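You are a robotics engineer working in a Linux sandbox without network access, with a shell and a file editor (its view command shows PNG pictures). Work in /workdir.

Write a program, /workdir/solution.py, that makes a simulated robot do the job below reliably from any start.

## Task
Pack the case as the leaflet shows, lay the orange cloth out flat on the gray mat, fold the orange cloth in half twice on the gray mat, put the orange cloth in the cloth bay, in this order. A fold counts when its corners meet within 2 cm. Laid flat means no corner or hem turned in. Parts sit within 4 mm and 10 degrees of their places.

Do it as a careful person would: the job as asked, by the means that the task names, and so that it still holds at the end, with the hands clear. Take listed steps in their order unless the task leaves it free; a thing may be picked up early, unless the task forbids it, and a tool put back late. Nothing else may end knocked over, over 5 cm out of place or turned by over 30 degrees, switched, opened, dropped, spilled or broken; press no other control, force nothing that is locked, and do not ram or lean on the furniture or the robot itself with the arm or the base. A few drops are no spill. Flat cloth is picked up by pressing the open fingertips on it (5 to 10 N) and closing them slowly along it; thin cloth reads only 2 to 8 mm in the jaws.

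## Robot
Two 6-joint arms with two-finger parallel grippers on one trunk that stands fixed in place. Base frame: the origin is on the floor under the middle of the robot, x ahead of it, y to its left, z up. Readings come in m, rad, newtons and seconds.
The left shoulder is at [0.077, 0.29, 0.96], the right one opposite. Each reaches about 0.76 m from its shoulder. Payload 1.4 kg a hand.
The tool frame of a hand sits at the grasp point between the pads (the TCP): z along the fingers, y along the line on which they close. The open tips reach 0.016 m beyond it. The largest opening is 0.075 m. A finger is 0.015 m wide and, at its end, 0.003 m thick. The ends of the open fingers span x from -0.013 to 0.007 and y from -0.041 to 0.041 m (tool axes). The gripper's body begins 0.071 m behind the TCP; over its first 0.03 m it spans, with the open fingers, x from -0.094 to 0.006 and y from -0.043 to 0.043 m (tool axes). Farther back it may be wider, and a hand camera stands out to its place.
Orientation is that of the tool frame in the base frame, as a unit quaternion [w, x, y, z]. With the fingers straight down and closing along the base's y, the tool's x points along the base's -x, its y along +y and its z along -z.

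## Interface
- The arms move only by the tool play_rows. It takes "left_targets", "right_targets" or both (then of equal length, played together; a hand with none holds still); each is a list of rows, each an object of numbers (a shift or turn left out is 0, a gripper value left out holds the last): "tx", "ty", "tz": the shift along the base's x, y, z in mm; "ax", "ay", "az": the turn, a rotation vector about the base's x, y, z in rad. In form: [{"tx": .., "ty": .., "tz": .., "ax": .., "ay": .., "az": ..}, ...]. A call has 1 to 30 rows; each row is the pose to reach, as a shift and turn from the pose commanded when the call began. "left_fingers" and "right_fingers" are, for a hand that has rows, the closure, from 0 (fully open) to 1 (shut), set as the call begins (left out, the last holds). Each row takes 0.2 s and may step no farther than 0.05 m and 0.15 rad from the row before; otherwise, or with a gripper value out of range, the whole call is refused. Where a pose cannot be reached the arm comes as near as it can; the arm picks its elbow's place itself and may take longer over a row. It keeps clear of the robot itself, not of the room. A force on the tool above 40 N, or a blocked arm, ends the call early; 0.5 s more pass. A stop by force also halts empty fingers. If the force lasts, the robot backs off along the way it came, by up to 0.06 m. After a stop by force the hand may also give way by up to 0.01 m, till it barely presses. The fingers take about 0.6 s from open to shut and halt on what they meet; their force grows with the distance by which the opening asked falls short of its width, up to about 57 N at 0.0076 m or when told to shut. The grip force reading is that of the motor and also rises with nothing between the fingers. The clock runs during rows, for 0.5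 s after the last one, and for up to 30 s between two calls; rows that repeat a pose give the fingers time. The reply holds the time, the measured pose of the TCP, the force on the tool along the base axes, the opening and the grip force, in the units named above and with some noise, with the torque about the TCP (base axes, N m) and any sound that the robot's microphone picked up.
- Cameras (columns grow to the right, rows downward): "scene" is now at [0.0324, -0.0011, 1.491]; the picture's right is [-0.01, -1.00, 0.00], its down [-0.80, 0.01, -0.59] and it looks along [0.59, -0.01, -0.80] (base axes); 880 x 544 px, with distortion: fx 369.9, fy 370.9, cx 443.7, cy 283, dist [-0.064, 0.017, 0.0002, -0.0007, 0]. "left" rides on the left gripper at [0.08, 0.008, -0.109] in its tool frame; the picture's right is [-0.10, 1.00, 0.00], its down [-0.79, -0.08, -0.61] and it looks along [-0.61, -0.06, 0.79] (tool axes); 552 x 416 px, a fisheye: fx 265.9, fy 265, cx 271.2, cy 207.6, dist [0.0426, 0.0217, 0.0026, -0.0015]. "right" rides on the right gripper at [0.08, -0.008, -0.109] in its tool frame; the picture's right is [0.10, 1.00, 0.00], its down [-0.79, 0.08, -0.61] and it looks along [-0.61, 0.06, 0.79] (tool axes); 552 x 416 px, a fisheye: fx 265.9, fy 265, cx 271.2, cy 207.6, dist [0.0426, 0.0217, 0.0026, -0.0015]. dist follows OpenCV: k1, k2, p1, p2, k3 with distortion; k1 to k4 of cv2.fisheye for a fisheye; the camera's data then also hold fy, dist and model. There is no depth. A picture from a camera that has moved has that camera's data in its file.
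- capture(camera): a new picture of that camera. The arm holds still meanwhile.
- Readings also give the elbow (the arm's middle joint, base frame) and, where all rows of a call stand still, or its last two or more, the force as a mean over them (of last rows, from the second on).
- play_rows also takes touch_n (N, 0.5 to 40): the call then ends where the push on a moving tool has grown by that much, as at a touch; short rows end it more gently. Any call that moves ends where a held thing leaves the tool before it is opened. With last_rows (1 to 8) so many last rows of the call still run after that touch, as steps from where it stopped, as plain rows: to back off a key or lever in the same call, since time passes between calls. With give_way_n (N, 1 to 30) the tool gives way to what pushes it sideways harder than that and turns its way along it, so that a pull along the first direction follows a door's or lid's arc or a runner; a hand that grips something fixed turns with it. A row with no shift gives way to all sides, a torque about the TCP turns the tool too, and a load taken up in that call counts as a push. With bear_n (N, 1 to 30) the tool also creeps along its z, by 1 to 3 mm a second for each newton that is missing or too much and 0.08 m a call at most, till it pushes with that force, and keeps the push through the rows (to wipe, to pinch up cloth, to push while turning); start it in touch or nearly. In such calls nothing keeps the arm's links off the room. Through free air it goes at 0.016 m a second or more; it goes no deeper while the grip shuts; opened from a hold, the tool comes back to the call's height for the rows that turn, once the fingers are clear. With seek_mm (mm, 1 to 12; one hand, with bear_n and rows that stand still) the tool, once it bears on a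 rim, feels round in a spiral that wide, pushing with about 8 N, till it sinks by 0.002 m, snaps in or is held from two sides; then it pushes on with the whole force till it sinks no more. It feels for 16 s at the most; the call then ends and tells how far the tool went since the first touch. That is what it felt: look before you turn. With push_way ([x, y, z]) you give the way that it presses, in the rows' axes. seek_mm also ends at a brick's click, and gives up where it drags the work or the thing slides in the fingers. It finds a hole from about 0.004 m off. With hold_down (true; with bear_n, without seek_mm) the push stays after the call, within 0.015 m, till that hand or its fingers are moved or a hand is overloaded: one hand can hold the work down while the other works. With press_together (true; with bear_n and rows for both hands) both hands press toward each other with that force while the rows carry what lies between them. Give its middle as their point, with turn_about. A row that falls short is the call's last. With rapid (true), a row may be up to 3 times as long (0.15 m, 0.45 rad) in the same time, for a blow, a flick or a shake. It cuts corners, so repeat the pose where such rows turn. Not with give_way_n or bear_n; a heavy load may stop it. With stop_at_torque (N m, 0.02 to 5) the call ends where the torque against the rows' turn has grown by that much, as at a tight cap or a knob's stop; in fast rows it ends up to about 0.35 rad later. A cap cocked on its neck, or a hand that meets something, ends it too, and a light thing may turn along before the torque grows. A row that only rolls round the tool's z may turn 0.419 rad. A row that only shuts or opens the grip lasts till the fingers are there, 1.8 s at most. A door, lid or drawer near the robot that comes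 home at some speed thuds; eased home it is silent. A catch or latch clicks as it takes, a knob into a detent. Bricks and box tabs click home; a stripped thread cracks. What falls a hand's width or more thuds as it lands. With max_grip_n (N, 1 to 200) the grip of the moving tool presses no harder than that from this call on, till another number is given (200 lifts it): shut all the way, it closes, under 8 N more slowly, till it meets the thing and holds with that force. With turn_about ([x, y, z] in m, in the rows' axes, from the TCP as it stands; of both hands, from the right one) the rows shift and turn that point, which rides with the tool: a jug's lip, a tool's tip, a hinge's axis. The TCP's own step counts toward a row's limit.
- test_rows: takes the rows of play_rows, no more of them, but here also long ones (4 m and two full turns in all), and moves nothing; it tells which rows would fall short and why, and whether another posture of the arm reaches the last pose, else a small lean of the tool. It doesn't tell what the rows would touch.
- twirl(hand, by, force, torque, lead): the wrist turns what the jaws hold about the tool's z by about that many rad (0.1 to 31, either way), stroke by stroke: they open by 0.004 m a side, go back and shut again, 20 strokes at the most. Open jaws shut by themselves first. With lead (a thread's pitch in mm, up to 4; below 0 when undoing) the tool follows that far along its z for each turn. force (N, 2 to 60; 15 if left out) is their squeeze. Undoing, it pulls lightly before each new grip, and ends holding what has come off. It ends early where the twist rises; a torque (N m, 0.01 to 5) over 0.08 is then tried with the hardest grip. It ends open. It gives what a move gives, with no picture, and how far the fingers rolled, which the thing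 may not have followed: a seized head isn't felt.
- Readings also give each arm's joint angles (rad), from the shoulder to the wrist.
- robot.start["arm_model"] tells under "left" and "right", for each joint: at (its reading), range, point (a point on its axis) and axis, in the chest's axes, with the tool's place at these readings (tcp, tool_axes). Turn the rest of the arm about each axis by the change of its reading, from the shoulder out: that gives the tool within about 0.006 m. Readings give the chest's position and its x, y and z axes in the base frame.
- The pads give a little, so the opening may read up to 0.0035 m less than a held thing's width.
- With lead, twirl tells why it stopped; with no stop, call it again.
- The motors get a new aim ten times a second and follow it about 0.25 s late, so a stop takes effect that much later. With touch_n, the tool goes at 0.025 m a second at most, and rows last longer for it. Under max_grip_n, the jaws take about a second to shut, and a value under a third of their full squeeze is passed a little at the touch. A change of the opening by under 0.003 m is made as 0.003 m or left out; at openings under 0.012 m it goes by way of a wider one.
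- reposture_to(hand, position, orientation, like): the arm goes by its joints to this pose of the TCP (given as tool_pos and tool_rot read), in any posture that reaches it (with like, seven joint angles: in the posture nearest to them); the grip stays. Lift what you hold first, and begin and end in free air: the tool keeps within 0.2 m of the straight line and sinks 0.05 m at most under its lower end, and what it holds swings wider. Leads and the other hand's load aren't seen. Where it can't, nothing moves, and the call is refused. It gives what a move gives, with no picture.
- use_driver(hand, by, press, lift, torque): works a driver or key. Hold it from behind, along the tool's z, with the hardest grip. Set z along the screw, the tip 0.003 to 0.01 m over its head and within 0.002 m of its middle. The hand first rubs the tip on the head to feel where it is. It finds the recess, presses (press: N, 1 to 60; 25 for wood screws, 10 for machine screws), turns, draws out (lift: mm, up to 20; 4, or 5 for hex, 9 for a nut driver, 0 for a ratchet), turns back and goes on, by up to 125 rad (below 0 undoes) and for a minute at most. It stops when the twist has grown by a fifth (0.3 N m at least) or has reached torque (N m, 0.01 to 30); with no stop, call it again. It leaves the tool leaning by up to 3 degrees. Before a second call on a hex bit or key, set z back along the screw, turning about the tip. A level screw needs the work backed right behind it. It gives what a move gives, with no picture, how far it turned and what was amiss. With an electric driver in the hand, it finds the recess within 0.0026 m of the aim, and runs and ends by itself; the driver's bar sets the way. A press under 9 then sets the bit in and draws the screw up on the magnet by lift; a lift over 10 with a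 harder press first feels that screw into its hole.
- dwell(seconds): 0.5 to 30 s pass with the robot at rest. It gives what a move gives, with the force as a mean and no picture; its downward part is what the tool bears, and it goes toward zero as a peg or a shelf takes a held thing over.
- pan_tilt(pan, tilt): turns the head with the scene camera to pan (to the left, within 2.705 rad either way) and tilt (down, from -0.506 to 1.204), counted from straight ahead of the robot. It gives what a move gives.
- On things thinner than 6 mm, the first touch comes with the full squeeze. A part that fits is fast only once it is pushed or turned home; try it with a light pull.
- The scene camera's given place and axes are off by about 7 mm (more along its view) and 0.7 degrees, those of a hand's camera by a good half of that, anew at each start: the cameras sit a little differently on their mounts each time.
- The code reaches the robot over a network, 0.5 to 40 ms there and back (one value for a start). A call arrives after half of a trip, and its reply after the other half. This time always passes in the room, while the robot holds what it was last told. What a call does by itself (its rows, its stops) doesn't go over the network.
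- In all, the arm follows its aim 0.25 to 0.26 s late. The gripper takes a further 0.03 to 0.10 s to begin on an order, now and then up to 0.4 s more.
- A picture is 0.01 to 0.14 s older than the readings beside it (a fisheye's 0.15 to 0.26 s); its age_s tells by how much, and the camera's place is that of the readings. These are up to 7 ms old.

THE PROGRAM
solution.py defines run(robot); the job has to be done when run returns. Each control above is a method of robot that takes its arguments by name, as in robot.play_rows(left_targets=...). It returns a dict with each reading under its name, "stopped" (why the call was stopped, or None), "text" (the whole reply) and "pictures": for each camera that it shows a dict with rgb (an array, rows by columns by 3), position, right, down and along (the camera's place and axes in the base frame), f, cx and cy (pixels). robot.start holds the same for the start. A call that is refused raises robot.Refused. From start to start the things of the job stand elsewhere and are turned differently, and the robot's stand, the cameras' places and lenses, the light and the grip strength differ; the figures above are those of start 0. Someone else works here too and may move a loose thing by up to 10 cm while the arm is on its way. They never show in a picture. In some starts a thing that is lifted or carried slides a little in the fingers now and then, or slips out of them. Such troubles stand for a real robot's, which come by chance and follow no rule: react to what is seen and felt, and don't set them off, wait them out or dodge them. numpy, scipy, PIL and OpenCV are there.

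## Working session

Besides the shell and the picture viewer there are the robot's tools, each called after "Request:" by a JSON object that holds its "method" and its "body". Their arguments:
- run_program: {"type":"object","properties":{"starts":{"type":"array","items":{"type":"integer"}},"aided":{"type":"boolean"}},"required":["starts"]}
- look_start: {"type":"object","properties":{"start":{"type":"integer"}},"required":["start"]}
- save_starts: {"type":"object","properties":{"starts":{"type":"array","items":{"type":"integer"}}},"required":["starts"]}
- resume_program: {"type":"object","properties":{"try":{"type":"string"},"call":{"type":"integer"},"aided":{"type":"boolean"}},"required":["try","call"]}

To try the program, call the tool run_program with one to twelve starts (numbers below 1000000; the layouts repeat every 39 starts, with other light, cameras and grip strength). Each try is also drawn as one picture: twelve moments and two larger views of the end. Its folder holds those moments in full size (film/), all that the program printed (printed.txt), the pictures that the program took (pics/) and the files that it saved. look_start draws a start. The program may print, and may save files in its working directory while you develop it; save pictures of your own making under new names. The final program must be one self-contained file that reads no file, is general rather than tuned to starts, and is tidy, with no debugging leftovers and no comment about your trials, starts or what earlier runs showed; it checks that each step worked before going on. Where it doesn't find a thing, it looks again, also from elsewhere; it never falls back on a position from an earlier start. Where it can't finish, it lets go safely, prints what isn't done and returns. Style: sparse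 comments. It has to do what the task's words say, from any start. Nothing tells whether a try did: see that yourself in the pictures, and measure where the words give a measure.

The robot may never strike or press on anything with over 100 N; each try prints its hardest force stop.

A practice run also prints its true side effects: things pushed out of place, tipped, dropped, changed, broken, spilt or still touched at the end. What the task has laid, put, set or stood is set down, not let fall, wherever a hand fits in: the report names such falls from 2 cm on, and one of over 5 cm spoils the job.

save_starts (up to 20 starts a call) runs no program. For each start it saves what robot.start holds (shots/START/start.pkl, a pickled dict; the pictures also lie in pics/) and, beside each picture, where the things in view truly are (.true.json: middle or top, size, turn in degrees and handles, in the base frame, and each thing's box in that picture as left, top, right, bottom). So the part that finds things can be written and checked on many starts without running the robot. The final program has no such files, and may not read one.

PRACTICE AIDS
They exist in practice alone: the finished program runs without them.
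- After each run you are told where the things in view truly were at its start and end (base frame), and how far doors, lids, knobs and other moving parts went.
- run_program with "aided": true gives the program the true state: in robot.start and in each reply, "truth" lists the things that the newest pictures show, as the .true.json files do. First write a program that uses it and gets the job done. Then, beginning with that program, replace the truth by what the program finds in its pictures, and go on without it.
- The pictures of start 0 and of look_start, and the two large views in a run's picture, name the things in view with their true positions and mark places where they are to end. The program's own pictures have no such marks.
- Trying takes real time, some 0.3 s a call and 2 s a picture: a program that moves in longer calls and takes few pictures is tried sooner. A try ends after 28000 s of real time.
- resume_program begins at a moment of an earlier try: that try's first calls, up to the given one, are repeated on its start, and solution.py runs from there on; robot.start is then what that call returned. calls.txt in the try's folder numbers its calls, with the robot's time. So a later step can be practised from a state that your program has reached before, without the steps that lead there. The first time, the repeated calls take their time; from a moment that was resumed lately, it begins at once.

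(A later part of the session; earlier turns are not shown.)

```bash
cd /workdir; cat src/k_spread.py; cat src/i_outline.py; cat devtail.py; cat /tmp/t3.py
```

```text
SPAN = SIDE - 2 * FROM_SIDE - 0.01
SQUARE = SIDE / 2 * np.array([(-1, -1, 0), (1, -1, 0), (1, 1, 0), (-1, 1, 0)])


class Spreader:
    """Lays the cloth out flat on the mat."""

    def __init__(self, hands):
        self.hands, self.rig, self.room = hands, hands.rig, hands.room
        x, y = hands.mat[0], np.clip(0.065, hands.mat[1] - 0.05, hands.mat[1] + 0.05)
        near = max(0.26, x - 0.145)
        self.courses = {1: (vec(min(x + 0.19, near + 0.3), y, TABLE_Z), vec(near, y, TABLE_Z)),
                        -1: (vec(max(0.2, x - 0.21), y, TABLE_Z), vec(min(x + 0.125, 0.51), y, TABLE_Z))}
        nearest = np.clip(x - 0.15, 0.235, 0.28) + SIDE / 2
        self.bounds = (vec(nearest, max(y - 0.015, hands.mat[1] - 0.055), TABLE_Z),
                       vec(nearest + 0.008, min(y + 0.015, hands.mat[1] + 0.055), TABLE_Z))
        self.drawn, self.held, self.pulls = None, [], 0

    def dragging(self, grip, goal, partner):
        """One hand presses on a corner and slides it over the table, till its hem points to another place."""
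        shares = np.linspace(0, 1, 4)
        turns = shares * wrap(heading_of(partner - goal) - heading_of(grip.along))
        route = np.linspace(grip.point + 0.005 * (grip.along - grip.into), goal, 4)
        return min((Handling(self.room, {arm: route}, {arm: heading_of(route[1] - arm.base) - turns[-1] / 2 + np.pi / 2},
                             {arm: turns}, opening=0.014, slack=0.6, rolls=(0,)) for arm in self.hands.arms),
                   key=lambda handling: handling.cost)

    def drag(self, handling):
        self.hands.press(handling, 4.0)
        self.hands.glide(handling.poses(range(handling.count)), 4.0)
        self.hands.withdraw(handling)

    def lifting(self, left, right):
        """Both hands take a corner each and lift the cloth, to lay it so that the same face is up at these corners."""
        grips = dict(zip(self.hands.arms, (left, right)))
        ahead = vec(np.sign(np.cross(left.along, left.into)[2]), 0, 0)
        span = min(norm(left.point - right.point), SPAN - 0.012)
        start, end = self.courses[ahead[0]]
        routes, turns = {}, {}
        for arm, grip in grips.items():
            beside = vec(0, arm.side * span / 2, 0)
            routes[arm] = [*curve(grip.point, 0.7 * start + 0.3 * end + beside, SIDE * 1.04, RISING),
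                           0.4 * start + 0.6 * end + beside + 0.12 * UP, end + beside + (0, 0.01 * arm.side, 0) - 0.015 * ahead]
            turns[arm] = vec(0, 0, 0.25, 0.6, 0.9, 1, 1, 1) * wrap(-arm.side * np.pi / 2 - heading_of(grip.along))
        handling = Handling(self.room, routes, {arm: heading_of(grip.into) for arm, grip in grips.items()}, turns, slack=0.3)
        handling.ahead = ahead
        return handling

    def stretch(self, handling):
        """Moves the hands apart till the hem hangs straight, or the cloth holds them back; returns their span."""
        rig, (left, right) = self.rig, handling.arms
        span = norm(handling.routes[left][5] - handling.routes[right][5])
        for wider in np.linspace(span, SPAN, 2 + int((SPAN - span) / 0.014))[1:]:
            poses = {arm: handling.pose(arm, 5, (0, arm.side * (wider - span) / 2, 0)) for arm in handling.arms}
            stopped = rig.play(rig.lines({arm: [T] for arm, T in poses.items()}, rest=1), free=False)
            behind = sum(arm.side * (apply(poses[arm], NIB) - apply(arm.T, NIB))[1] for arm in handling.arms)
            if stopped or behind > 0.009 or min(left.width, right.width) < EMPTY:
                log('   stretch', wider, 'behind', behind, left.width, right.width)  # DEV
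                return wider - behind
        return SPAN

    def lay(self, lift):
        hands, arms = self.hands, lift.arms
        hands.pinch(lift)
        hands.carry(lift, 1, 5, 0.03)
        span = max(self.stretch(lift), 0.21)
        peek(hands, 'hanging')  # DEV
        (start, end), routes, rest = self.courses[lift.ahead[0]], {}, {}
        for arm in arms:
            beside = vec(0, arm.side * (span / 2 - 0.001), 0.002)
            routes[arm] = [lift.routes[arm][5] * (1, 0, 1) + (0, start[1] + beside[1], 0),
                           *curve(start + beside, end + beside, SIDE - 0.002, TRAILING)]
            rest[arm] = np.full(len(routes[arm]), lift.angles[arm][0, 0] + lift.turns[arm][5] - lift.angles[arm][5, 0])
        down = Handling(self.room, routes, turns=rest, held={arm: lift.angles[arm][5] for arm in arms},
                        slides={arm: -0.022 * lift.ahead for arm in arms})
        log('down', down.cost, [down.angles[a][[1, -1]].round(2).tolist() for a in down.arms] if np.isfinite(down.cost) else '')  # DEV
        hands.carry(down, 1, 1)
        hands.carry(down, 2, step=0.04)
        peek(hands, 'landed')  # DEV
        hands.open_out(down, -1, {arm: -lift.ahead for arm in arms})
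        hands.slide(down, -1, {arm: -0.003 * lift.ahead + (0, 0.004 * arm.side, 0) for arm in arms})
        self.held = [route[-1] for route in down.routes.values()]
        hands.withdraw(down)

    def misses(self, quad):
        """The way from each corner to its place in the nearest square that lies on the mat and in easy reach."""
        points = np.array([corner.point for corner in quad])
        own = points - points.mean(0)
        turn = np.arctan2(np.cross(SQUARE, own)[:, 2].sum(), dot(SQUARE, own).sum())
        return np.clip(points.mean(0), *self.bounds) + SQUARE @ rot_z(np.clip(turn, -0.05, 0.05)).T - points

    def smoothing(self, pulls):
        """Both hands press on a corner each and slide it by a shift."""
        options = []
        for arms in (self.hands.arms, self.hands.arms[::-1]):
            chosen = {arm: pulls[arms.index(arm)] for arm in self.hands.arms}
            points = {arm: corner.point + 0.018 * corner.inward for arm, (corner, _) in chosen.items()}
            options.append(Handling(self.room, {arm: [point] for arm, point in points.items()},
                                    {arm: heading_of(point - arm.base) + np.pi / 2 for arm, point in points.items()},
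                                    slides={arm: shift for arm, (_, shift) in chosen.items()}, opening=0.012, slack=1.5))
        log('   smoothing', [round(h.cost, 1) for h in options])  # DEV
        return min(options, key=lambda handling: handling.cost)

    def smooth(self, outline, needed):
        """Draws the side that gains the most by it taut and toward its place; tells whether any was worth it."""
        quad = outline.quad()
        if (not quad or self.pulls > 7 or outline.area < 0.78 * SIDE ** 2 or sides_of(quad).min() < SIDE - 0.05
                or any(corner.flaw > 3 for corner in quad)):
            return False
        misses, options = self.misses(quad), []
        for k in range(4):
            along = unit(quad[k].point - quad[k - 1].point)
            outward, shifts = np.cross(along, UP), misses[[k - 1, k]]
            gain = (shifts[1] - shifts[0]) @ along + 0.5 * np.maximum(shifts @ outward - 0.004, 0).sum()
            shifts = shifts - np.outer(np.minimum(shifts @ outward, 0), outward) + np.outer((-0.0015, 0.0015), along)
            options.append((gain, list(zip((quad[k - 1], quad[k]), shifts))))
        log('gains', [int(g * 1000) for g, _ in options], (misses[:, :2] * 1000).astype(int).tolist())  # DEV
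        for gain, pulls in sorted(options, key=lambda option: -option[0]):
            if gain > (0.003 if needed else 0.009 + 0.0015 * self.pulls) and (handling := self.smoothing(pulls)).feasible:
                self.pulls += 1
                self.hands.press(handling, 3.0)
                self.hands.slide(handling, 0, handling.slides)
                self.hands.withdraw(handling)
                return True
        return False

    def pairs(self, outline):
        """Pairs of corners that may be the ends of one hem, the likeliest first, each with its doubt."""
        ranked = [(pair[0].doubt + pair[1].doubt + abs(outline.along(*pair) - 0.25) / 0.035
                   + 2 * all(any(norm(corner.point - point) < 0.05 for point in self.held) for corner in pair)
                   - (4 if self.drawn and norm(pair[self.drawn[0]].point - self.drawn[1]) < 0.05 else 0), *pair)
                  for pair in itertools.permutations(outline.corners, 2)
                  if 0.07 < norm(pair[0].point - pair[1].point) < 1.45 * SIDE]
        return sorted(ranked, key=lambda pair: pair[0])

    def rearrange(self, outline):
        """Lifts and lays the cloth by its likeliest hem, or first draws that hem within reach of both hands."""
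        self.hands.look_from_the_sides()
        best, pairs = (np.inf, None), self.pairs(outline)[:4]
        log('pairs', [(round(float(d), 1), outline.corners.index(a), outline.corners.index(b)) for d, a, b in pairs])  # DEV
        for doubt, first, second in pairs:
            if doubt >= best[0]:
                break
            grips = Grip(first, True), Grip(second, False)
            lift = min(self.lifting(*grips), self.lifting(*grips[::-1]), key=lambda handling: handling.cost)
            log('  lift', lift.cost)  # DEV
            options = [(doubt + 0.1 * lift.cost, self.lay, lift, None)]
            if lift.cost > 4 and outline.area < 0.6 * SIDE ** 2:
                k = int(np.argmin([grip.point[1] for grip in grips]))
                left = grips[1 - k].point
                goal = vec(np.clip(left[0] + 0.06, 0.3, 0.43), max(min(left[1] - 0.22, 0.02), self.hands.mat[1] - 0.16), TABLE_Z)
                if norm(goal - grips[k].point) > 0.05:
                    drag = self.dragging(grips[k], goal, left)
                    options.append((doubt + (1.2 if self.drawn else 0.4) + 0.02 * drag.cost, self.drag, drag, (k, goal)))
            best = min(best, *options, key=lambda option: option[0])
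        if best[1] is None:
            raise Setback("no corner of the cloth is in reach")
        log('DO', best[1].__name__, best[0])  # DEV
        self.drawn, self.held, self.pulls = best[3], [], 0
        best[1](best[2])


def is_flat(outline):
    quad = outline.quad()
    return bool(quad and outline.area > 0.92 * SIDE ** 2 and sides_of(quad).min() > SIDE - 0.017
                and all(corner.flaw < 2 for corner in quad)
                and outline.site.within("mat", outline.rim, MAT_HALF + 0.006).all())


def line_through(points):
    """The middle of some points, the way in which they run from first to last, and how far they stray from it."""
    middle = points.mean(0)
    _, spreads, axes = np.linalg.svd(points - middle, full_matrices=False)
    return middle, axes[0] * np.sign(axes[0] @ (points[-1] - points[0])), spreads[1] / np.sqrt(len(points))


def crossing(first, second):
    steps = np.linalg.lstsq(np.c_[first[1], -second[1]], second[0] - first[0], rcond=None)[0]
    return first[0] + steps[0] * first[1]


class Corner:
    """A point of an outline, with the straight sides that meet there; flaw is low for a corner of the hem."""

    def __init__(self, rim, index):
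        self.index, self.tip, self.parallax = index, rim[index], 0.0
        lines = [line_through(rim.take(index + way * np.arange(6, 34), 0, mode="wrap")) for way in (-1, 1)]
        self.sides = [line[1] for line in lines]
        self.inward = unit(sum(self.sides))
        self.angle = float(np.arccos(np.clip(self.sides[0] @ self.sides[1], -1, 1)))
        self.blunt = norm(crossing(*lines) - self.tip)
        self.point = crossing(*lines) if self.blunt < 0.006 else self.tip
        self.flaw = abs(self.angle - np.pi / 2) / 0.35 + max(self.blunt - 0.003, 0) / 0.004 + sum(
            line[2] for line in lines) / 0.002

    @property
    def doubt(self):
        return min(self.flaw, 6.0) + max(self.parallax - 0.007, 0) / 0.005


def orange_in(view, site, xs, ys, z):
    """Which points of a level plane the view shows as cloth, and which it shows at all."""
    shade, seen = from_above(view, shades(view, site), z, xs, ys)
    orange = seen & (shade[..., 1] > 0.33) & (shade[..., 2] < 0.1 - 0.6 * shade[..., 1])
    orange = cv2.morphologyEx(orange.astype(np.uint8), cv2.MORPH_OPEN, np.ones((3, 3)))
    return cv2.morphologyEx(orange, cv2.MORPH_CLOSE, np.ones((5, 5))) > 0, seen


def polygon_area(points):
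    return float(np.sum(np.cross(points, np.roll(points, -1, 0))[:, 2]) / 2)


class Outline:
    """The cloth's rim on a level plane, as a view shows it: points a millimetre apart, anticlockwise."""

    def __init__(self, view, site, z=TABLE_Z):
        middle = site.poses["mat"][:3, 3]
        self.xs, self.ys = middle[0] + np.arange(-0.26, 0.3, 0.001), middle[1] + np.arange(-0.56, 0.44, 0.001)
        self.site, self.z = site, z
        self.orange, seen = orange_in(view, site, self.xs, self.ys, z + 0.001)
        self.free = ndimage.minimum_filter(seen, 25, mode="constant")
        found = max(cv2.findContours(self.orange.astype(np.uint8), cv2.RETR_EXTERNAL, cv2.CHAIN_APPROX_NONE)[0],
                    key=cv2.contourArea, default=np.zeros((1, 1, 2), np.int32))
        self.area, self.corners = cv2.contourArea(found) * 1e-6, []
        if self.area < 0.002:
            return
        cells = found[:, 0, ::-1]
        rim = np.c_[self.xs[cells[:, 0]], self.ys[cells[:, 1]], np.full(len(cells), z)]
        rim = ndimage.gaussian_filter1d(rim, 1.0, 0, mode="wrap")
        rim = np.vstack([rim, rim[:1]])[::1 if polygon_area(rim) > 0 else -1]
        along = np.r_[0, np.cumsum(np.linalg.norm(np.diff(rim, axis=0), axis=1))]
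        self.rim = np.column_stack([np.interp(np.arange(0, along[-1], 0.001), along, rim[:, k]) for k in range(3)])
        self.middle = self.rim.mean(0)
        back, on = (unit(np.roll(self.rim, way * 16, 0) - self.rim) for way in (1, -1))
        sharp = np.where(np.cross(on, back)[:, 2] > 0, dot(back, on), -1)
        peaks = (sharp == ndimage.maximum_filter1d(sharp, 25, mode="wrap")) & (sharp > -0.8)
        self.corners = [Corner(self.rim, index) for index in np.flatnonzero(peaks & self.free[self._cells(self.rim)])]

    def compare(self, others):
        """Notes how far each corner lies from its like in the other outlines; that grows with its height."""
        for corner in self.corners:
            corner.parallax = min([min([norm(corner.tip - like.tip) for like in other.corners
                                        if like.inward @ corner.inward > 0.6] + [0.025])
                                   for other in others if other.free[self._cells(corner.tip)]], default=0.012)

    def _cells(self, points):
        cells = np.round((points[..., :2] - (self.xs[0], self.ys[0])) / 0.001).astype(int)
        return np.clip(cells[..., 0], 0, len(self.xs) - 1), np.clip(cells[..., 1], 0, len(self.ys) - 1)

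    def mismatch(self, view, point, reach):
        """The share of the plane near a point in which another view differs: there the cloth is raised, or has moved."""
        steps = np.arange(-reach, reach + 0.0005, 0.001)
        orange, seen = orange_in(view, self.site, point[0] + steps, point[1] + steps, self.z + 0.001)
        near = np.dstack(np.meshgrid(steps, steps, indexing="ij"))
        seen &= np.linalg.norm(near, axis=2) < reach
        return float(np.mean((orange != self.orange[self._cells(near + point[:2])])[seen])) if seen.mean() > 0.4 else 0.0

    def near_edge(self, ys):
        """How far ahead the cloth begins at each of these places."""
        return self.xs[np.argmax(self.orange[:, self._cells(np.c_[ys, ys])[1]], 0)]

    def along(self, first, second):
        """How far it is along the rim from one corner on to another."""
        return (second.index - first.index) % len(self.rim) / 1000

    def quad(self):
        """The four corners that span the most, anticlockwise from the near right one; None unless they span the whole."""
        corners = max(itertools.combinations(self.corners, 4), default=None,
                      key=lambda four: polygon_area(np.array([corner.point for corner in four])))
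        if corners is None or abs(polygon_area(np.array([corner.point for corner in corners])) / self.area - 1) > 0.12:
            return None
        first = int(np.argmin([corner.point[0] + corner.point[1] for corner in corners]))
        return corners[first:] + corners[:first]


def sides_of(quad):
    """The lengths of the right, far, left and near sides."""
    return np.array([norm(quad[k - 3].point - quad[k].point) for k in range(4)])

# ---- dev only ----
import pickle, time as _time, traceback, os
_LOG=open('log.txt','w')
_now=[0.0,0]
def log(*a):
    _LOG.write('[%d %.0fs] '%(_now[1],_now[0])+' '.join(np.array2string(x,precision=4,suppress_small=True,max_line_width=250) if isinstance(x,np.ndarray) else ('%.4f'%x if isinstance(x,float) else str(x)) for x in a)+'\n'); _LOG.flush()
class Tap:
    def __init__(s,robot):
        s.r=robot; s.start=robot.start; s.Refused=robot.Refused; s.rec=[]; s.truth=robot.start.get('truth'); s.hook=None
    def __getattr__(s,n):
        f=getattr(s.r,n)
        def g(**k):
            _now[1]+=1
            r=f(**k); _now[0]=r.get('time',_now[0])
            if r.get('truth'): s.truth=r['truth']
            if r.get('stopped'): log('  STOP',r['stopped'][:250])
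            for l in r.get('text','').split('\n'):
                if 'as far as the arm' in l and n!='test_rows': log('  SHORT',l[:200])
            s.rec.append((n,k,r)); return r
        return g
def checkpoint(name,rig,**extra):
    rb=rig.robot; rig.robot=None
    try: pickle.dump((_now[1],dict(site=rig.site.__dict__,fix=rig.scene_fix,arms={n:{k:v for k,v in a.__dict__.items() if k!='chain'} for n,a in rig.arms.items()},start=rb.start0 if 'start0' in rb.__dict__ else rb.start,extra=extra)),open('cp_%s.pkl'%name,'wb'))
    finally: rig.robot=rb
    log('checkpoint',name,'call',_now[1])
def restore(robot,path):
    n,d=pickle.load(open(path,'rb')); now=robot.start; robot.start=d['start']; robot.start0=d['start']; rig=Rig(robot); _now[1]=n
    rig.site=Site.__new__(Site); rig.site.__dict__.update(d['site']); rig.scene_fix=d['fix']
    for k,a in rig.arms.items():
        a.__dict__.update(d['arms'][k])
        if 'aimed' not in d['arms'][k]: a.rest_at(a.command)
    return rig,d['extra']
_V={}; _look=Rig.look; _scene=Rig.scene
def _keep(rig,v):
    _V[_now[1]]=pack_views([v])[0]; _V['site']=rig.site.__dict__; return v
Rig.look=lambda self,*a,**k:_keep(self,_look(self,*a,**k))
Rig.scene=lambda self,*a,**k:_keep(self,_scene(self,*a,**k))
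def run(robot):
    robot=Tap(robot); t=_time.time()
    try: experiment(robot)
    except Exception:
        log(traceback.format_exc()); print(traceback.format_exc()[-600:])
    finally:
        log('wall',_time.time()-t); pickle.dump((robot.start,robot.rec),open('rec.pkl','wb')); pickle.dump(_V,open('views.pkl','wb'))
def pack_views(views): return [{k:v for k,v in w.__dict__.items() if k not in ('_tones','shades')} for w in views]
def unpack_views(ds):
    out=[]
    for d in ds:
        v=View.__new__(View); v.__dict__.update(d); v._tones={}; v.shades=None; out.append(v)
    return out
START=int(os.path.basename(os.getcwd()).split('start')[-1]) if 'start' in os.path.basename(os.getcwd()) else -1
def quick(robot):
    """calibration from the 008 runs, without the tour"""
    n,d=pickle.load(open('/workdir/runs/008_start%d/cp_cal.pkl'%START,'rb')); rig=Rig(robot)
    rig.site=Site.__new__(Site); rig.site.__dict__.update(d['site']); rig.scene_fix=d['fix']
    for k,a in rig.arms.items():
        for key in ('errors','cov','mount'): setattr(a,key,d['arms'][k][key])
    rig.go({arm: shifted(arm.T, (0, 0, max(0.0, 0.97 - arm.at[2]))) for arm in rig.arms.values()}, OPEN)
    rig.park(rig.arms.values()); rig.face(apply(rig.site.poses['mat'],(0,-0.06,TABLE_Z)))
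    return rig
def true_cloth(rig,note=''):
    T=rig.robot.truth; m=[t for t in rig.robot.start['truth'] if t['name']=='gray mat'][0]['top']
    c=[t for t in T if t['name']=='orange cloth']
    if not c: log(note,'cloth not in truth'); return None,None
    c=c[0]; own=np.array(c['own_corners'])-(m[0],m[1],0)
    log(note,'TRUE open',c['lies_open'],'top',c['top_z'],'corners',(own-(0,0,TABLE_Z)).round(3).__mul__(1000).astype(int).tolist())
    D=np.sort(np.linalg.norm(own[:,None]-own,axis=2)[np.triu_indices(4,1)])
    if D[1]<0.06: log(note,'MEET',(D[D<0.1]*1000).round(1))
    M=rig.site.poses['mat']
    return apply(M,own),apply(M,np.array(c['centre'])-(m[0],m[1],0))
PICS=0
HOOK=None
def peek(H,note,arms=()):
    if PICS and (PICS is True or PICS==1 or note in PICS):
        H.rig.scene(); true_cloth(H.rig,note)
        for a in arms: H.rig.robot.capture(camera=a.name)

class DevStop(Exception): pass
def DEVSTOP(): raise DevStop()
from dev import *
from types import SimpleNamespace as NS
def quad_of(pts):
    pts=np.array(pts); m=pts.mean(0)
    return [NS(point=p,inward=unit(unit(pts[k-1]-p)+unit(pts[(k+1)%4]-p))) for k,p in enumerate(pts)]
mats=[(0.345,-0.01),(0.345,0.19),(0.395,0.09),(0.395,0.19),(0.445,0.14)]
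def T(f,*a):
    t=time.time(); r=f(*a); h=r[0] if isinstance(r,tuple) else r
    return '%.1f%s(%.0fs)%s'%(h.cost,h.arms[0].name[0] if len(h.arms)==1 else '',time.time()-t,[h.angles[a][-1,2].round(2).item() for a in h.arms] if h.feasible else '')
for s in (7,):
  for mx,my in mats:
    rig,views,d=load_rig('runs/032_start%d/cp_smooth.pkl'%s); M=rig.site.poses['mat']; sh=vec(mx,my,0)-M[:3,3]*(1,1,0)
    for k in rig.site.poses: rig.site.poses[k]=shifted(rig.site.poses[k],sh)
    P=Packer(rig); bodies=[p.body(P.goal(p))[::3] for p in P.parts]
    H=Hands(rig,bodies); S=Spreader(H); F=Folder(H); out=[]
    for mid in (S.bounds[0]-(0.01,0.01,0),S.bounds[1]+(0.005,0.01,0)):
        q=mid+SQUARE; q2=q.copy(); q2[[1,2],0]-=SIDE/2; q3=q2.copy(); q3[[0,1],1]+=SIDE/2
        out.append('h %s q %s p %s s %s'%(T(F.halving,quad_of(q)),T(F.quartering,quad_of(q2)),T(F.patting,quad_of(q3)[3]),T(F.stowing,quad_of(q3))))
    print(s,mx,my,' | '.join(out))
```

```bash
cd /workdir; cat src/c_arm.py
```

```text
OPEN, TIP = 0.075, 0.016
# A finger's outline: (tool x, distance outward from its inner face, tool z).
FINGER_BACK = np.array([[0.0053, 0.0028, 0.0154], [0.0054, 0.0076, -0.0116], [0.0059, 0.0231, -0.0504]])
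FINGER_FACE = np.array([[0.0043, 0.0004, 0.0165], [-0.0078, -0.0002, 0.0135], [-0.0466, 0.0019, -0.0303]])
FINGER_ROOT = np.array([[0.006, 0.025, -0.066], [0.006, 0.0, -0.066], [-0.075, 0.0, -0.066], [-0.075, 0.025, -0.066]])
CAMERA_AT = {"left": vec(0.080, 0.008, -0.1096), "right": vec(0.080, -0.008, -0.1096)}


def on_finger(points, side, width):
    return points * (1, side, 1) + (0, side * width / 2, 0)


def finger_edges(width):
    edges = []
    for side in (-1, 1):
        back, face = on_finger(FINGER_BACK, side, width), on_finger(FINGER_FACE, side, width)
        edges += [line_edge(back[k], back[k + 1], (0, side, 0), ANY, count) for k, count in enumerate((10, 22))]
        edges += [line_edge(face[k], face[k + 1], (0, -side, 0), ANY, count) for k, count in enumerate((4, 20))]
        edges.append(np.tile(np.r_[(back[0] + face[0]) / 2, 0, 1, 0, UP, ANY, 0], (3, 1)))
    return np.vstack(edges)


def twist_rates(point, origin, axes=np.eye(3)):
    """How a pose at the point moves with shifts along, and turns about, the axes through the origin."""
    return np.block([[axes, np.cross(axes.T, point - origin).T], [np.zeros((3, 3)), axes]])


class Arm:
    """One arm: its readings, its commanded pose and a learnt map from readings to the tool's true pose."""

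    # Spreads of the joints' zeros, sag and play; the base, the links and the tool; a passing local error.
    DOUBT = np.r_[[0.05] * 6, [0.03] * 6, [0.002] * 6, [0.015] * 6,
                  ([0.002] * 3 + [0.004] * 3) * 4, [0.002] * 3, [0.008] * 3, [0.0005] * 3, [0.002] * 3]

    def __init__(self, name, start):
        self.name = name
        self.side = 1 if name == "left" else -1
        self.chain = Chain(start["arm_model"][name], pose(start["chest position"], np.array(start["chest axes"]).T))
        self.base = self.chain.points[0]
        self.q, self.heading = self.chain.home, np.zeros(6)
        self.lag = vec(0.005, 0.010, 0.009, 0.007, 0.005, 0.008)
        self.forget()
        self.take(start)
        self.command, self.aimed, self.way = self.chain.tool.copy(), self.q, np.zeros(6)
        self.told_mount = inverse(self.command) @ View(start["pictures"][name]).told
        self.mount = pose(CAMERA_AT[name], self.told_mount[:3, :3])

    def forget(self):
        self.errors, self.cov = np.zeros(len(self.DOUBT)), np.diag(self.DOUBT ** 2)

    def recall(self, view):
        """Takes up the readings at which a picture was made."""
        self.set_reading(self.chain.forward(view.q)[0], view.q)
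        self.heading, self.width = view.heading, view.opening

    def take(self, reply):
        """Takes in the readings of a reply."""
        w, x, y, z = reply[self.name + "_tool_rot"]
        self.width = reply[self.name + "_gripper_width"]
        self.squeeze = reply[self.name + "_gripper_force"]
        self.force = np.array(reply.get(self.name + "_mean force", reply[self.name + "_contact_force"]), float)
        joints = np.array(reply[self.name + "_joint angles"])[self.chain.used]
        self.set_reading(pose(reply[self.name + "_tool_pos"], Rotation.from_quat([x, y, z, w]).as_matrix()), joints)

    def set_reading(self, T, near):
        q = self.chain.solve(T, near)[0]
        keep = np.exp(-norm(q - self.q) / 0.6)
        self.errors[-6:] *= keep
        self.cov[-6:] *= keep
        self.cov[:, -6:] *= keep
        self.cov[-6:, -6:] += np.diag(self.DOUBT[-6:] ** 2) * (1 - keep ** 2)
        self.heading = np.clip(self.heading + (q - self.q) / 0.01, -1, 1)
        self.q, self.read = q, T

    def rest_at(self, command):
        """Goes on from where the arm stands, after a move that did not end where it was aimed."""
        self.command, self.aimed = command, self.q
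        self.way = np.clip((self.chain.solve(command, self.q)[0] - self.q) / self.lag, -1, 1)

    def _model(self, q, heading):
        """The true tool pose at these readings, its Jacobian and its rates by the learnt errors."""
        T, J, points = self.chain.forward(q)
        masses = np.array([points[2], points[3], apply(T, (-0.035, 0, -0.09))])
        share = np.array([[0, 0, 0], [0.8, 0.8, 1], [0, 0.8, 1], [0, 0, 1], [0, 0, 1], [0, 0, 1]])
        lever = np.sum(share[..., None] * (masses - points[:, None]), 1)
        load = np.sum(J[3:].T * np.cross(lever, -UP), 1) / 0.3 - (0, 2, 1.6, 0, 0, 0)
        e = self.errors
        T, J, points = self.chain.forward(q + e[:6] + e[6:12] * load + e[12:18] * heading)
        at = T[:3, 3]
        rates = [J, J * load, J * heading, twist_rates(at, self.base)]
        for i in range(1, 5):
            axis, link = J[3:, i], unit(np.cross(J[3:, i], np.cross(points[i + 1] - points[i], J[3:, i])))
            rates.append(twist_rates(at, points[i], np.c_[axis, link, np.cross(axis, link)]))
        rates = np.hstack(rates + [twist_rates(at, at, T[:3, :3]), np.eye(6)])
        return nudged(T, rates[:, 18:] @ e[18:]), J, rates

    def true_at(self, q):
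        return self._model(q, self.heading)[0]

    @property
    def T(self):
        return self.true_at(self.q)

    @property
    def at(self):
        return self.T[:3, 3]

    def doubt(self):
        rates = self._model(self.q, self.heading)[2]
        return rates @ self.cov @ rates.T

    def learn(self, T, information):
        """Takes in a measured true pose of the tool."""
        noise = np.linalg.inv(information + np.eye(6)) + spread(0.0002, 0.0008)
        before = self.errors.copy()
        for _ in range(3):
            guess, _, rates = self._model(self.q, self.heading)
            gain = self.cov @ rates.T @ np.linalg.inv(rates @ self.cov @ rates.T + noise)
            self.errors = before + gain @ (gap(guess, T) + rates @ (self.errors - before))
        self.cov = self.cov - gain @ rates @ self.cov
        self.cov = (self.cov + self.cov.T) / 2

    def joints_for(self, T, near=None):
        """The readings at which the tool truly has this pose, and their margin to the joints' ends."""
        if near is None:
            near = self.guess(T)
        aim, margin = self.chain.forward(near)[0], -1.0
        for _ in range(4):
            miss = gap(self.true_at(near), T)
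            aim = nudged(aim, miss)
            near, margin = self.chain.solve(aim, near)
            if norm(miss) < 0.004 or margin <= -1:
                break
        return near, margin

    def guess(self, T):
        """Joint angles from which the solver finds the elbow-up posture."""
        q, bend, _ = self.chain.postures(T)
        return q[0] - self.errors[:6] + vec(0, -0.5, 1, -0.5, 0, 0) * max(0.5 - bend[0], 0)

    def ease(self, T):
        """How far the joints stay from their ends and the elbow from straight at this pose; negative: out of reach."""
        q, margin = self.joints_for(T)
        shoulder, elbow, wrist = self.chain.forward(q)[2][1:4]
        return min(margin - 0.06, np.arccos(unit(elbow - shoulder) @ unit(wrist - elbow)) - 0.4)

    def hide_fingers(self, view):
        T, width = view.T @ inverse(self.mount), view.opening
        for side in (-1, 1):
            view.cover(apply(T, on_finger(np.vstack([FINGER_BACK[:2], FINGER_FACE]), side, width)), 2)
            view.cover(apply(T, on_finger(np.vstack([FINGER_BACK[1:], FINGER_FACE[2:], FINGER_ROOT]), side, width)))
        rail = np.array([(0.008, y, -0.064) for y in np.linspace(-0.065, 0.065, 5)]
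                        + [(0.008, y, -0.16) for y in (-0.06, 0.0, 0.06)])
        view.cover(apply(T, rail))

    def fit_mount(self, views):
        """Finds where the camera sits from the fingers' outline in its pictures."""
        T, cov = pose(self.mount[:3, 3]), spread(0.004, 0.005)
        for view in views:
            view.T = self.mount

        def edges_of(moved, view):
            return placed(finger_edges(view.opening), moved @ inverse(T))

        fit = Fit(views, edges_of, search_pose(views, edges_of, T, cov), cov, (4, 3, 2, 2), T)
        if fit.share > 0.4:
            self.mount = T @ inverse(fit.T) @ self.mount
        return fit.share > 0.4


class Unfinished(Exception):
    """A step that could not be done."""


class Rig:
    """The robot, moved and seen in the frame of the workplace."""

    ROW_KEYS = ("tx", "ty", "tz", "ax", "ay", "az")

    def __init__(self, robot):
        self.robot = robot
        self.arms = {name: Arm(name, robot.start) for name in HANDS}
        self.left, self.right = self.arms["left"], self.arms["right"]
        self.site, self.reply, self.scene_fix = None, robot.start, np.eye(4)

    def _take(self, reply):
        self.reply = reply
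        for arm in self.arms.values():
            arm.take(reply)
        return reply

    def _rows(self, arm, poses):
        return [dict(zip(self.ROW_KEYS, map(float, gap(arm.command, T) * (1e3, 1e3, 1e3, 1, 1, 1)))) for T in poses]

    @staticmethod
    def _commands(arm, path, pace):
        """Poses to command for a path of joint angles, each joint led by what its friction holds it back."""
        poses, last, way = [], arm.command, arm.way
        for before, q in zip([arm.aimed] + path, path):
            way = np.clip(way + (q - before) / 0.0015, -1, 1)
            T = arm.chain.forward(q + arm.lag * way)[0]
            step = gap(last, T)
            last = nudged(last, step / max(1.0, norm(step[:3]) / 0.049 / pace, norm(step[3:]) / 0.148 / pace))
            poses.append(last)
        return poses, way

    def play(self, paths, opening=None, free=True, **options):
        """Plays paths of joint angles, {arm: [q, ...]}; returns why it stopped, or None."""
        count = max(len(path) for path in paths.values())
        for first in range(0, count, 30):
            call, plans = dict(options), {}
            for arm, path in paths.items():
                path = (list(path) + [path[-1]] * count)[first:min(first + 30, count)]
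                plans[arm] = (arm.command, path[-1], *self._commands(arm, path, 3 if options.get("rapid") else 1))
                call[arm.name + "_targets"] = self._rows(arm, plans[arm][2])
                width = opening.get(arm) if isinstance(opening, dict) else opening
                if width is not None:
                    call[arm.name + "_fingers"] = float(np.clip(1 - width / OPEN, 0, 1))
            reply = self._take(self.robot.play_rows(**call))
            stopped = reply["stopped"] or ("as far as the arm can" in reply["text"] and "the arm fell short") or None
            for arm, (began, goal, poses, way) in plans.items():
                if stopped:
                    arm.rest_at(arm.read if "measured" in stopped else self._command_at_stop(arm, [began] + poses))
                else:
                    arm.command, arm.aimed, arm.way = poses[-1], goal, way
                    if free:
                        self._trim(arm, goal)
            if stopped:
                return stopped
        return None

    @staticmethod
    def _command_at_stop(arm, poses):
        line = np.array([T[:3, 3] for T in poses])
        nearest = poses[int(np.argmin(np.linalg.norm(line - arm.read[:3, 3], axis=1)))]
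        way = unit(line[-1] - line[0])
        return shifted(nearest, way * (way @ (arm.read[:3, 3] - nearest[:3, 3])))

    @staticmethod
    def _trim(arm, goal):
        """Puts a part of the last miss down to a commanded pose that is not where it was thought to be."""
        miss = gap(arm.chain.forward(goal)[0], arm.read)
        arm.command = nudged(arm.command, miss * (0.8 if norm(miss[:3]) > 0.006 else 0.25))

    @staticmethod
    def counts(marks, step):
        """Rows needed between the poses, each a step (or 3.5 times that in rad) long."""
        ways = [gap(a, b) for a, b in zip(marks, marks[1:])]
        return [int(np.ceil(max(norm(way[:3]) / step, norm(way[3:]) / min(3.5 * step + 0.02, 0.12), 1e-6)))
                for way in ways]

    def line(self, arm, poses, step=0.03, start=None, counts=None):
        """Joint angles along straight lines through the poses."""
        path, q = [], arm.aimed if start is None else start
        marks = [arm.true_at(q)] + list(poses)
        for now, T, count in zip(marks, poses, self.counts(marks, step) if counts is None else counts):
            for k in range(count):
                q, margin = arm.joints_for(nudged(now, gap(now, T) * (k + 1) / count), q)
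                if margin < -0.03:
                    raise Unfinished("a pose is out of the %s arm's reach" % arm.name)
                path.append(q)
        return path

    def lines(self, routes, step=0.03, rest=0):
        """Paths that take the arms through their poses, {arm: [T, ...]}, in step with each other."""
        counts = np.max([self.counts([arm.true_at(arm.aimed)] + poses, step) for arm, poses in routes.items()], 0)
        paths = {arm: self.line(arm, poses, counts=counts) for arm, poses in routes.items()}
        return {arm: path + path[-1:] * rest for arm, path in paths.items()}

    def swing(self, arm, T, step=0.04, start=None):
        """Joint angles along an easy arc to the pose."""
        q = arm.aimed if start is None else start
        goal, margin = arm.joints_for(T)
        if margin < -0.03:
            raise Unfinished("a pose is out of the %s arm's reach" % arm.name)
        marks = [arm.chain.forward(q + (goal - q) * s)[0] for s in np.linspace(0, 1, 7)]
        ways = np.array([gap(a, b) for a, b in zip(marks, marks[1:])])
        cost = np.maximum(np.linalg.norm(ways[:, :3], axis=1) / step, np.linalg.norm(ways[:, 3:], axis=1) / (3 * step))
        count = int(np.ceil(6 * cost.max() + 1e-6))
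        return [q + (goal - q) * s for s in np.r_[np.arange(1, count), count - 0.3, count] / count]

    def move(self, arm, poses, step=0.03, opening=None, rest=0, **options):
        path = self.line(arm, poses, step)
        return self.play({arm: path + path[-1:] * rest}, opening, **options)

    def go(self, goals, opening=None, step=0.04):
        return self.play({arm: (path := self.swing(arm, T, step)) + path[-1:] for arm, T in goals.items()}, opening)

    def hold(self, arms, opening=None, rows=1, **options):
        """Stands still, so that the fingers can act."""
        call = dict(options)
        for arm in arms:
            call[arm.name + "_targets"] = [{"tx": 0.0}] * rows
            if opening is not None:
                call[arm.name + "_fingers"] = float(np.clip(1 - opening / OPEN, 0, 1))
        return self._take(self.robot.play_rows(**call))

    def line_up(self, arm, T, tolerance, tries=4):
        """Comes down onto a pose by the same short way each time, aiming off by what it missed the time before."""
        aim, aside = T, 0.002 * unit(np.cross(UP, T[:3, 3] - arm.base))
        for _ in range(tries):
            top = shifted(aim, aside + 0.007 * UP)
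            stopped = self.move(arm, [top, top, shifted(aim, 0.004 * UP), aim], 0.02, rest=1, free=False)
            miss = gap(arm.T, T)
            log('   line up', miss * 1000)  # DEV
            if stopped or norm(miss[:3] * (1, 1, 0.4)) < tolerance:
                break
            aim = nudged(aim, miss * (0.85 if norm(miss[:3]) > 0.0025 else 0.4))
        return stopped

    def reachable(self, arm, path):
        """Whether the robot itself finds these joint angles in reach and clear of its own body."""
        picks = [path[i] for i in np.unique(np.linspace(0, len(path) - 1, 30).astype(int))]
        rows = self._rows(arm, [arm.chain.forward(q)[0] for q in picks])
        try:
            return "short" not in self.robot.test_rows(**{arm.name + "_targets": rows})["text"]
        except self.robot.Refused:
            return False

    def snapshot(self, arm):
        view = View(self.robot.capture(camera=arm.name)["pictures"][arm.name])
        arm.set_reading(view.told @ inverse(arm.told_mount), arm.q)
        view.q, view.heading, view.opening = arm.q, arm.heading, arm.width
        return view

    def look(self, arm, covers=(), pressing=False):
        """A picture from the arm's camera. The fixtures in it refine what is known of the arm, unless a load bends it."""
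        return self.register(arm, self.snapshot(arm), covers, pressing)

    def register(self, arm, view, covers=(), pressing=False):
        view.T = arm.T @ arm.mount
        arm.hide_fingers(view)
        open_view = view.blind
        for body in covers:
            view.cover(body)
        cov = 2 * arm.doubt() + (spread(0.003, 0.012) if pressing else spread(0.0007, 0.003))
        vague = np.sqrt(np.trace(cov[3:, 3:])) > 0.014
        fit = self.site.locate(view, arm.at, cov, search=vague)
        if not fit.good and not vague:
            fit = self.site.locate(view, arm.at, 9 * cov, search=True)
        if fit.good and not pressing:
            arm.learn(view.T @ inverse(arm.mount), fit.information / 2)
            view.T = arm.T @ arm.mount
        view.tool, view.blind, view.located = view.T @ inverse(arm.mount), open_view, fit.good
        return view

    def scene(self):
        view = View(self.robot.capture(camera="scene")["pictures"]["scene"])
        view.T = view.told @ self.scene_fix
        if self.site is None:
            self.site = Site(view)
        else:
            self.site.locate(view, apply(self.site.poses["case"], TABLE_Z * UP), spread(0.003, 0.004))
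        self.scene_fix = inverse(view.told) @ view.T
        return view

    def face(self, point):
        """Turns the head to a point."""
        way = point - View(self.robot.start["pictures"]["scene"]).eye
        tilt = np.arctan2(-way[2], np.hypot(way[0], way[1]))
        self._take(self.robot.pan_tilt(pan=float(np.arctan2(way[1], way[0])), tilt=float(min(tilt, 1.2))))

    def park(self, arms, opening=None):
        """Swings the arms out to the sides, out of the scene camera's way."""
        self.go({arm: pose(arm.base * (1, 1, 0) + (0.05, 0.27 * arm.side, 0.96), facing_down(1.4 * arm.side))
                 for arm in arms}, opening)

    def hover(self, arm, point, yaw=0.0, lean=0.0):
        """The most upright pose in reach at a point; yaw and lean count from the arm's own direction."""
        bearing = np.arctan2(*(point - arm.base)[1::-1])
        for extra in np.arange(0.0, 1.0, 0.1):
            T = pose(point, rot_z(bearing) @ rot([0, -lean - extra, 0]) @ facing_down(yaw))
            if arm.ease(T) > 0.06:
                break
        return T

    def calibrate(self):
        """Finds the fixtures, then learns each arm's errors from pictures of them. Returns all the views."""
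        self.go({arm: shifted(arm.T, (0, 0, max(0.0, 0.97 - arm.at[2]))) for arm in self.arms.values()}, OPEN)
        self.park(self.arms.values())
        for point in ((0.36, -0.14), (0.4, 0.0), (0.33, -0.25), (0.3, -0.1)):
            self.face(vec(*point, TABLE_Z))
            self.site = None
            overview = self.scene()
            if self.site.found:
                break
        else:
            raise Unfinished("the case and the mat were not found")
        case, mat = self.site.poses["case"], self.site.poses["mat"]
        tours = {
            self.right: [(case, (-0.03, -0.03, 0.93), 0.0, 0.075), (case, (-0.05, 0.02, 0.88), 0.9, 0.05),
                         (case, (0.06, -0.21, 0.95), 0.5, 0.075), (case, (-0.02, -0.25, 0.95), -0.9, 0.04),
                         (case, (-0.04, -0.26, 0.96), 1.2, 0.075)],
            self.left: [(mat, (-0.03, -0.17, 0.95), -0.5, 0.075), (mat, (-0.02, -0.1, 0.9), 0.3, 0.04),
                        (mat, (0.02, 0.0, 0.96), 0.0, 0.06), (mat, (-0.04, 0.1, 0.92), -1.0, 0.075)]}
        views = {}
        for arm, tour in tours.items():
            views[arm] = []
            for frame, point, yaw, opening in tour:
                self.go({arm: self.hover(arm, apply(frame, point), yaw)}, opening)
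                views[arm].append(self.snapshot(arm))
            self.park([arm], OPEN)
        for arm in tours:
            if not arm.fit_mount(views[arm]):
                raise Unfinished("the %s hand's fingers were not made out" % arm.name)
        for final in (False, True):
            for arm in tours:
                arm.forget()
                for view in views[arm]:
                    arm.recall(view)
                    self.register(arm, view)
                arm.take(self.reply)
            located = [overview] + [view for arm in tours for view in views[arm] if view.located]
            for _ in range(0 if final else 3):
                self.site.adjust(located)
        self.scene_fix = inverse(overview.told) @ overview.T
        if any(sum(view.located for view in views[arm]) < 2 for arm in tours):
            raise Unfinished("the hands' cameras did not find the case and the mat")
        return [overview] + views[self.right]
```

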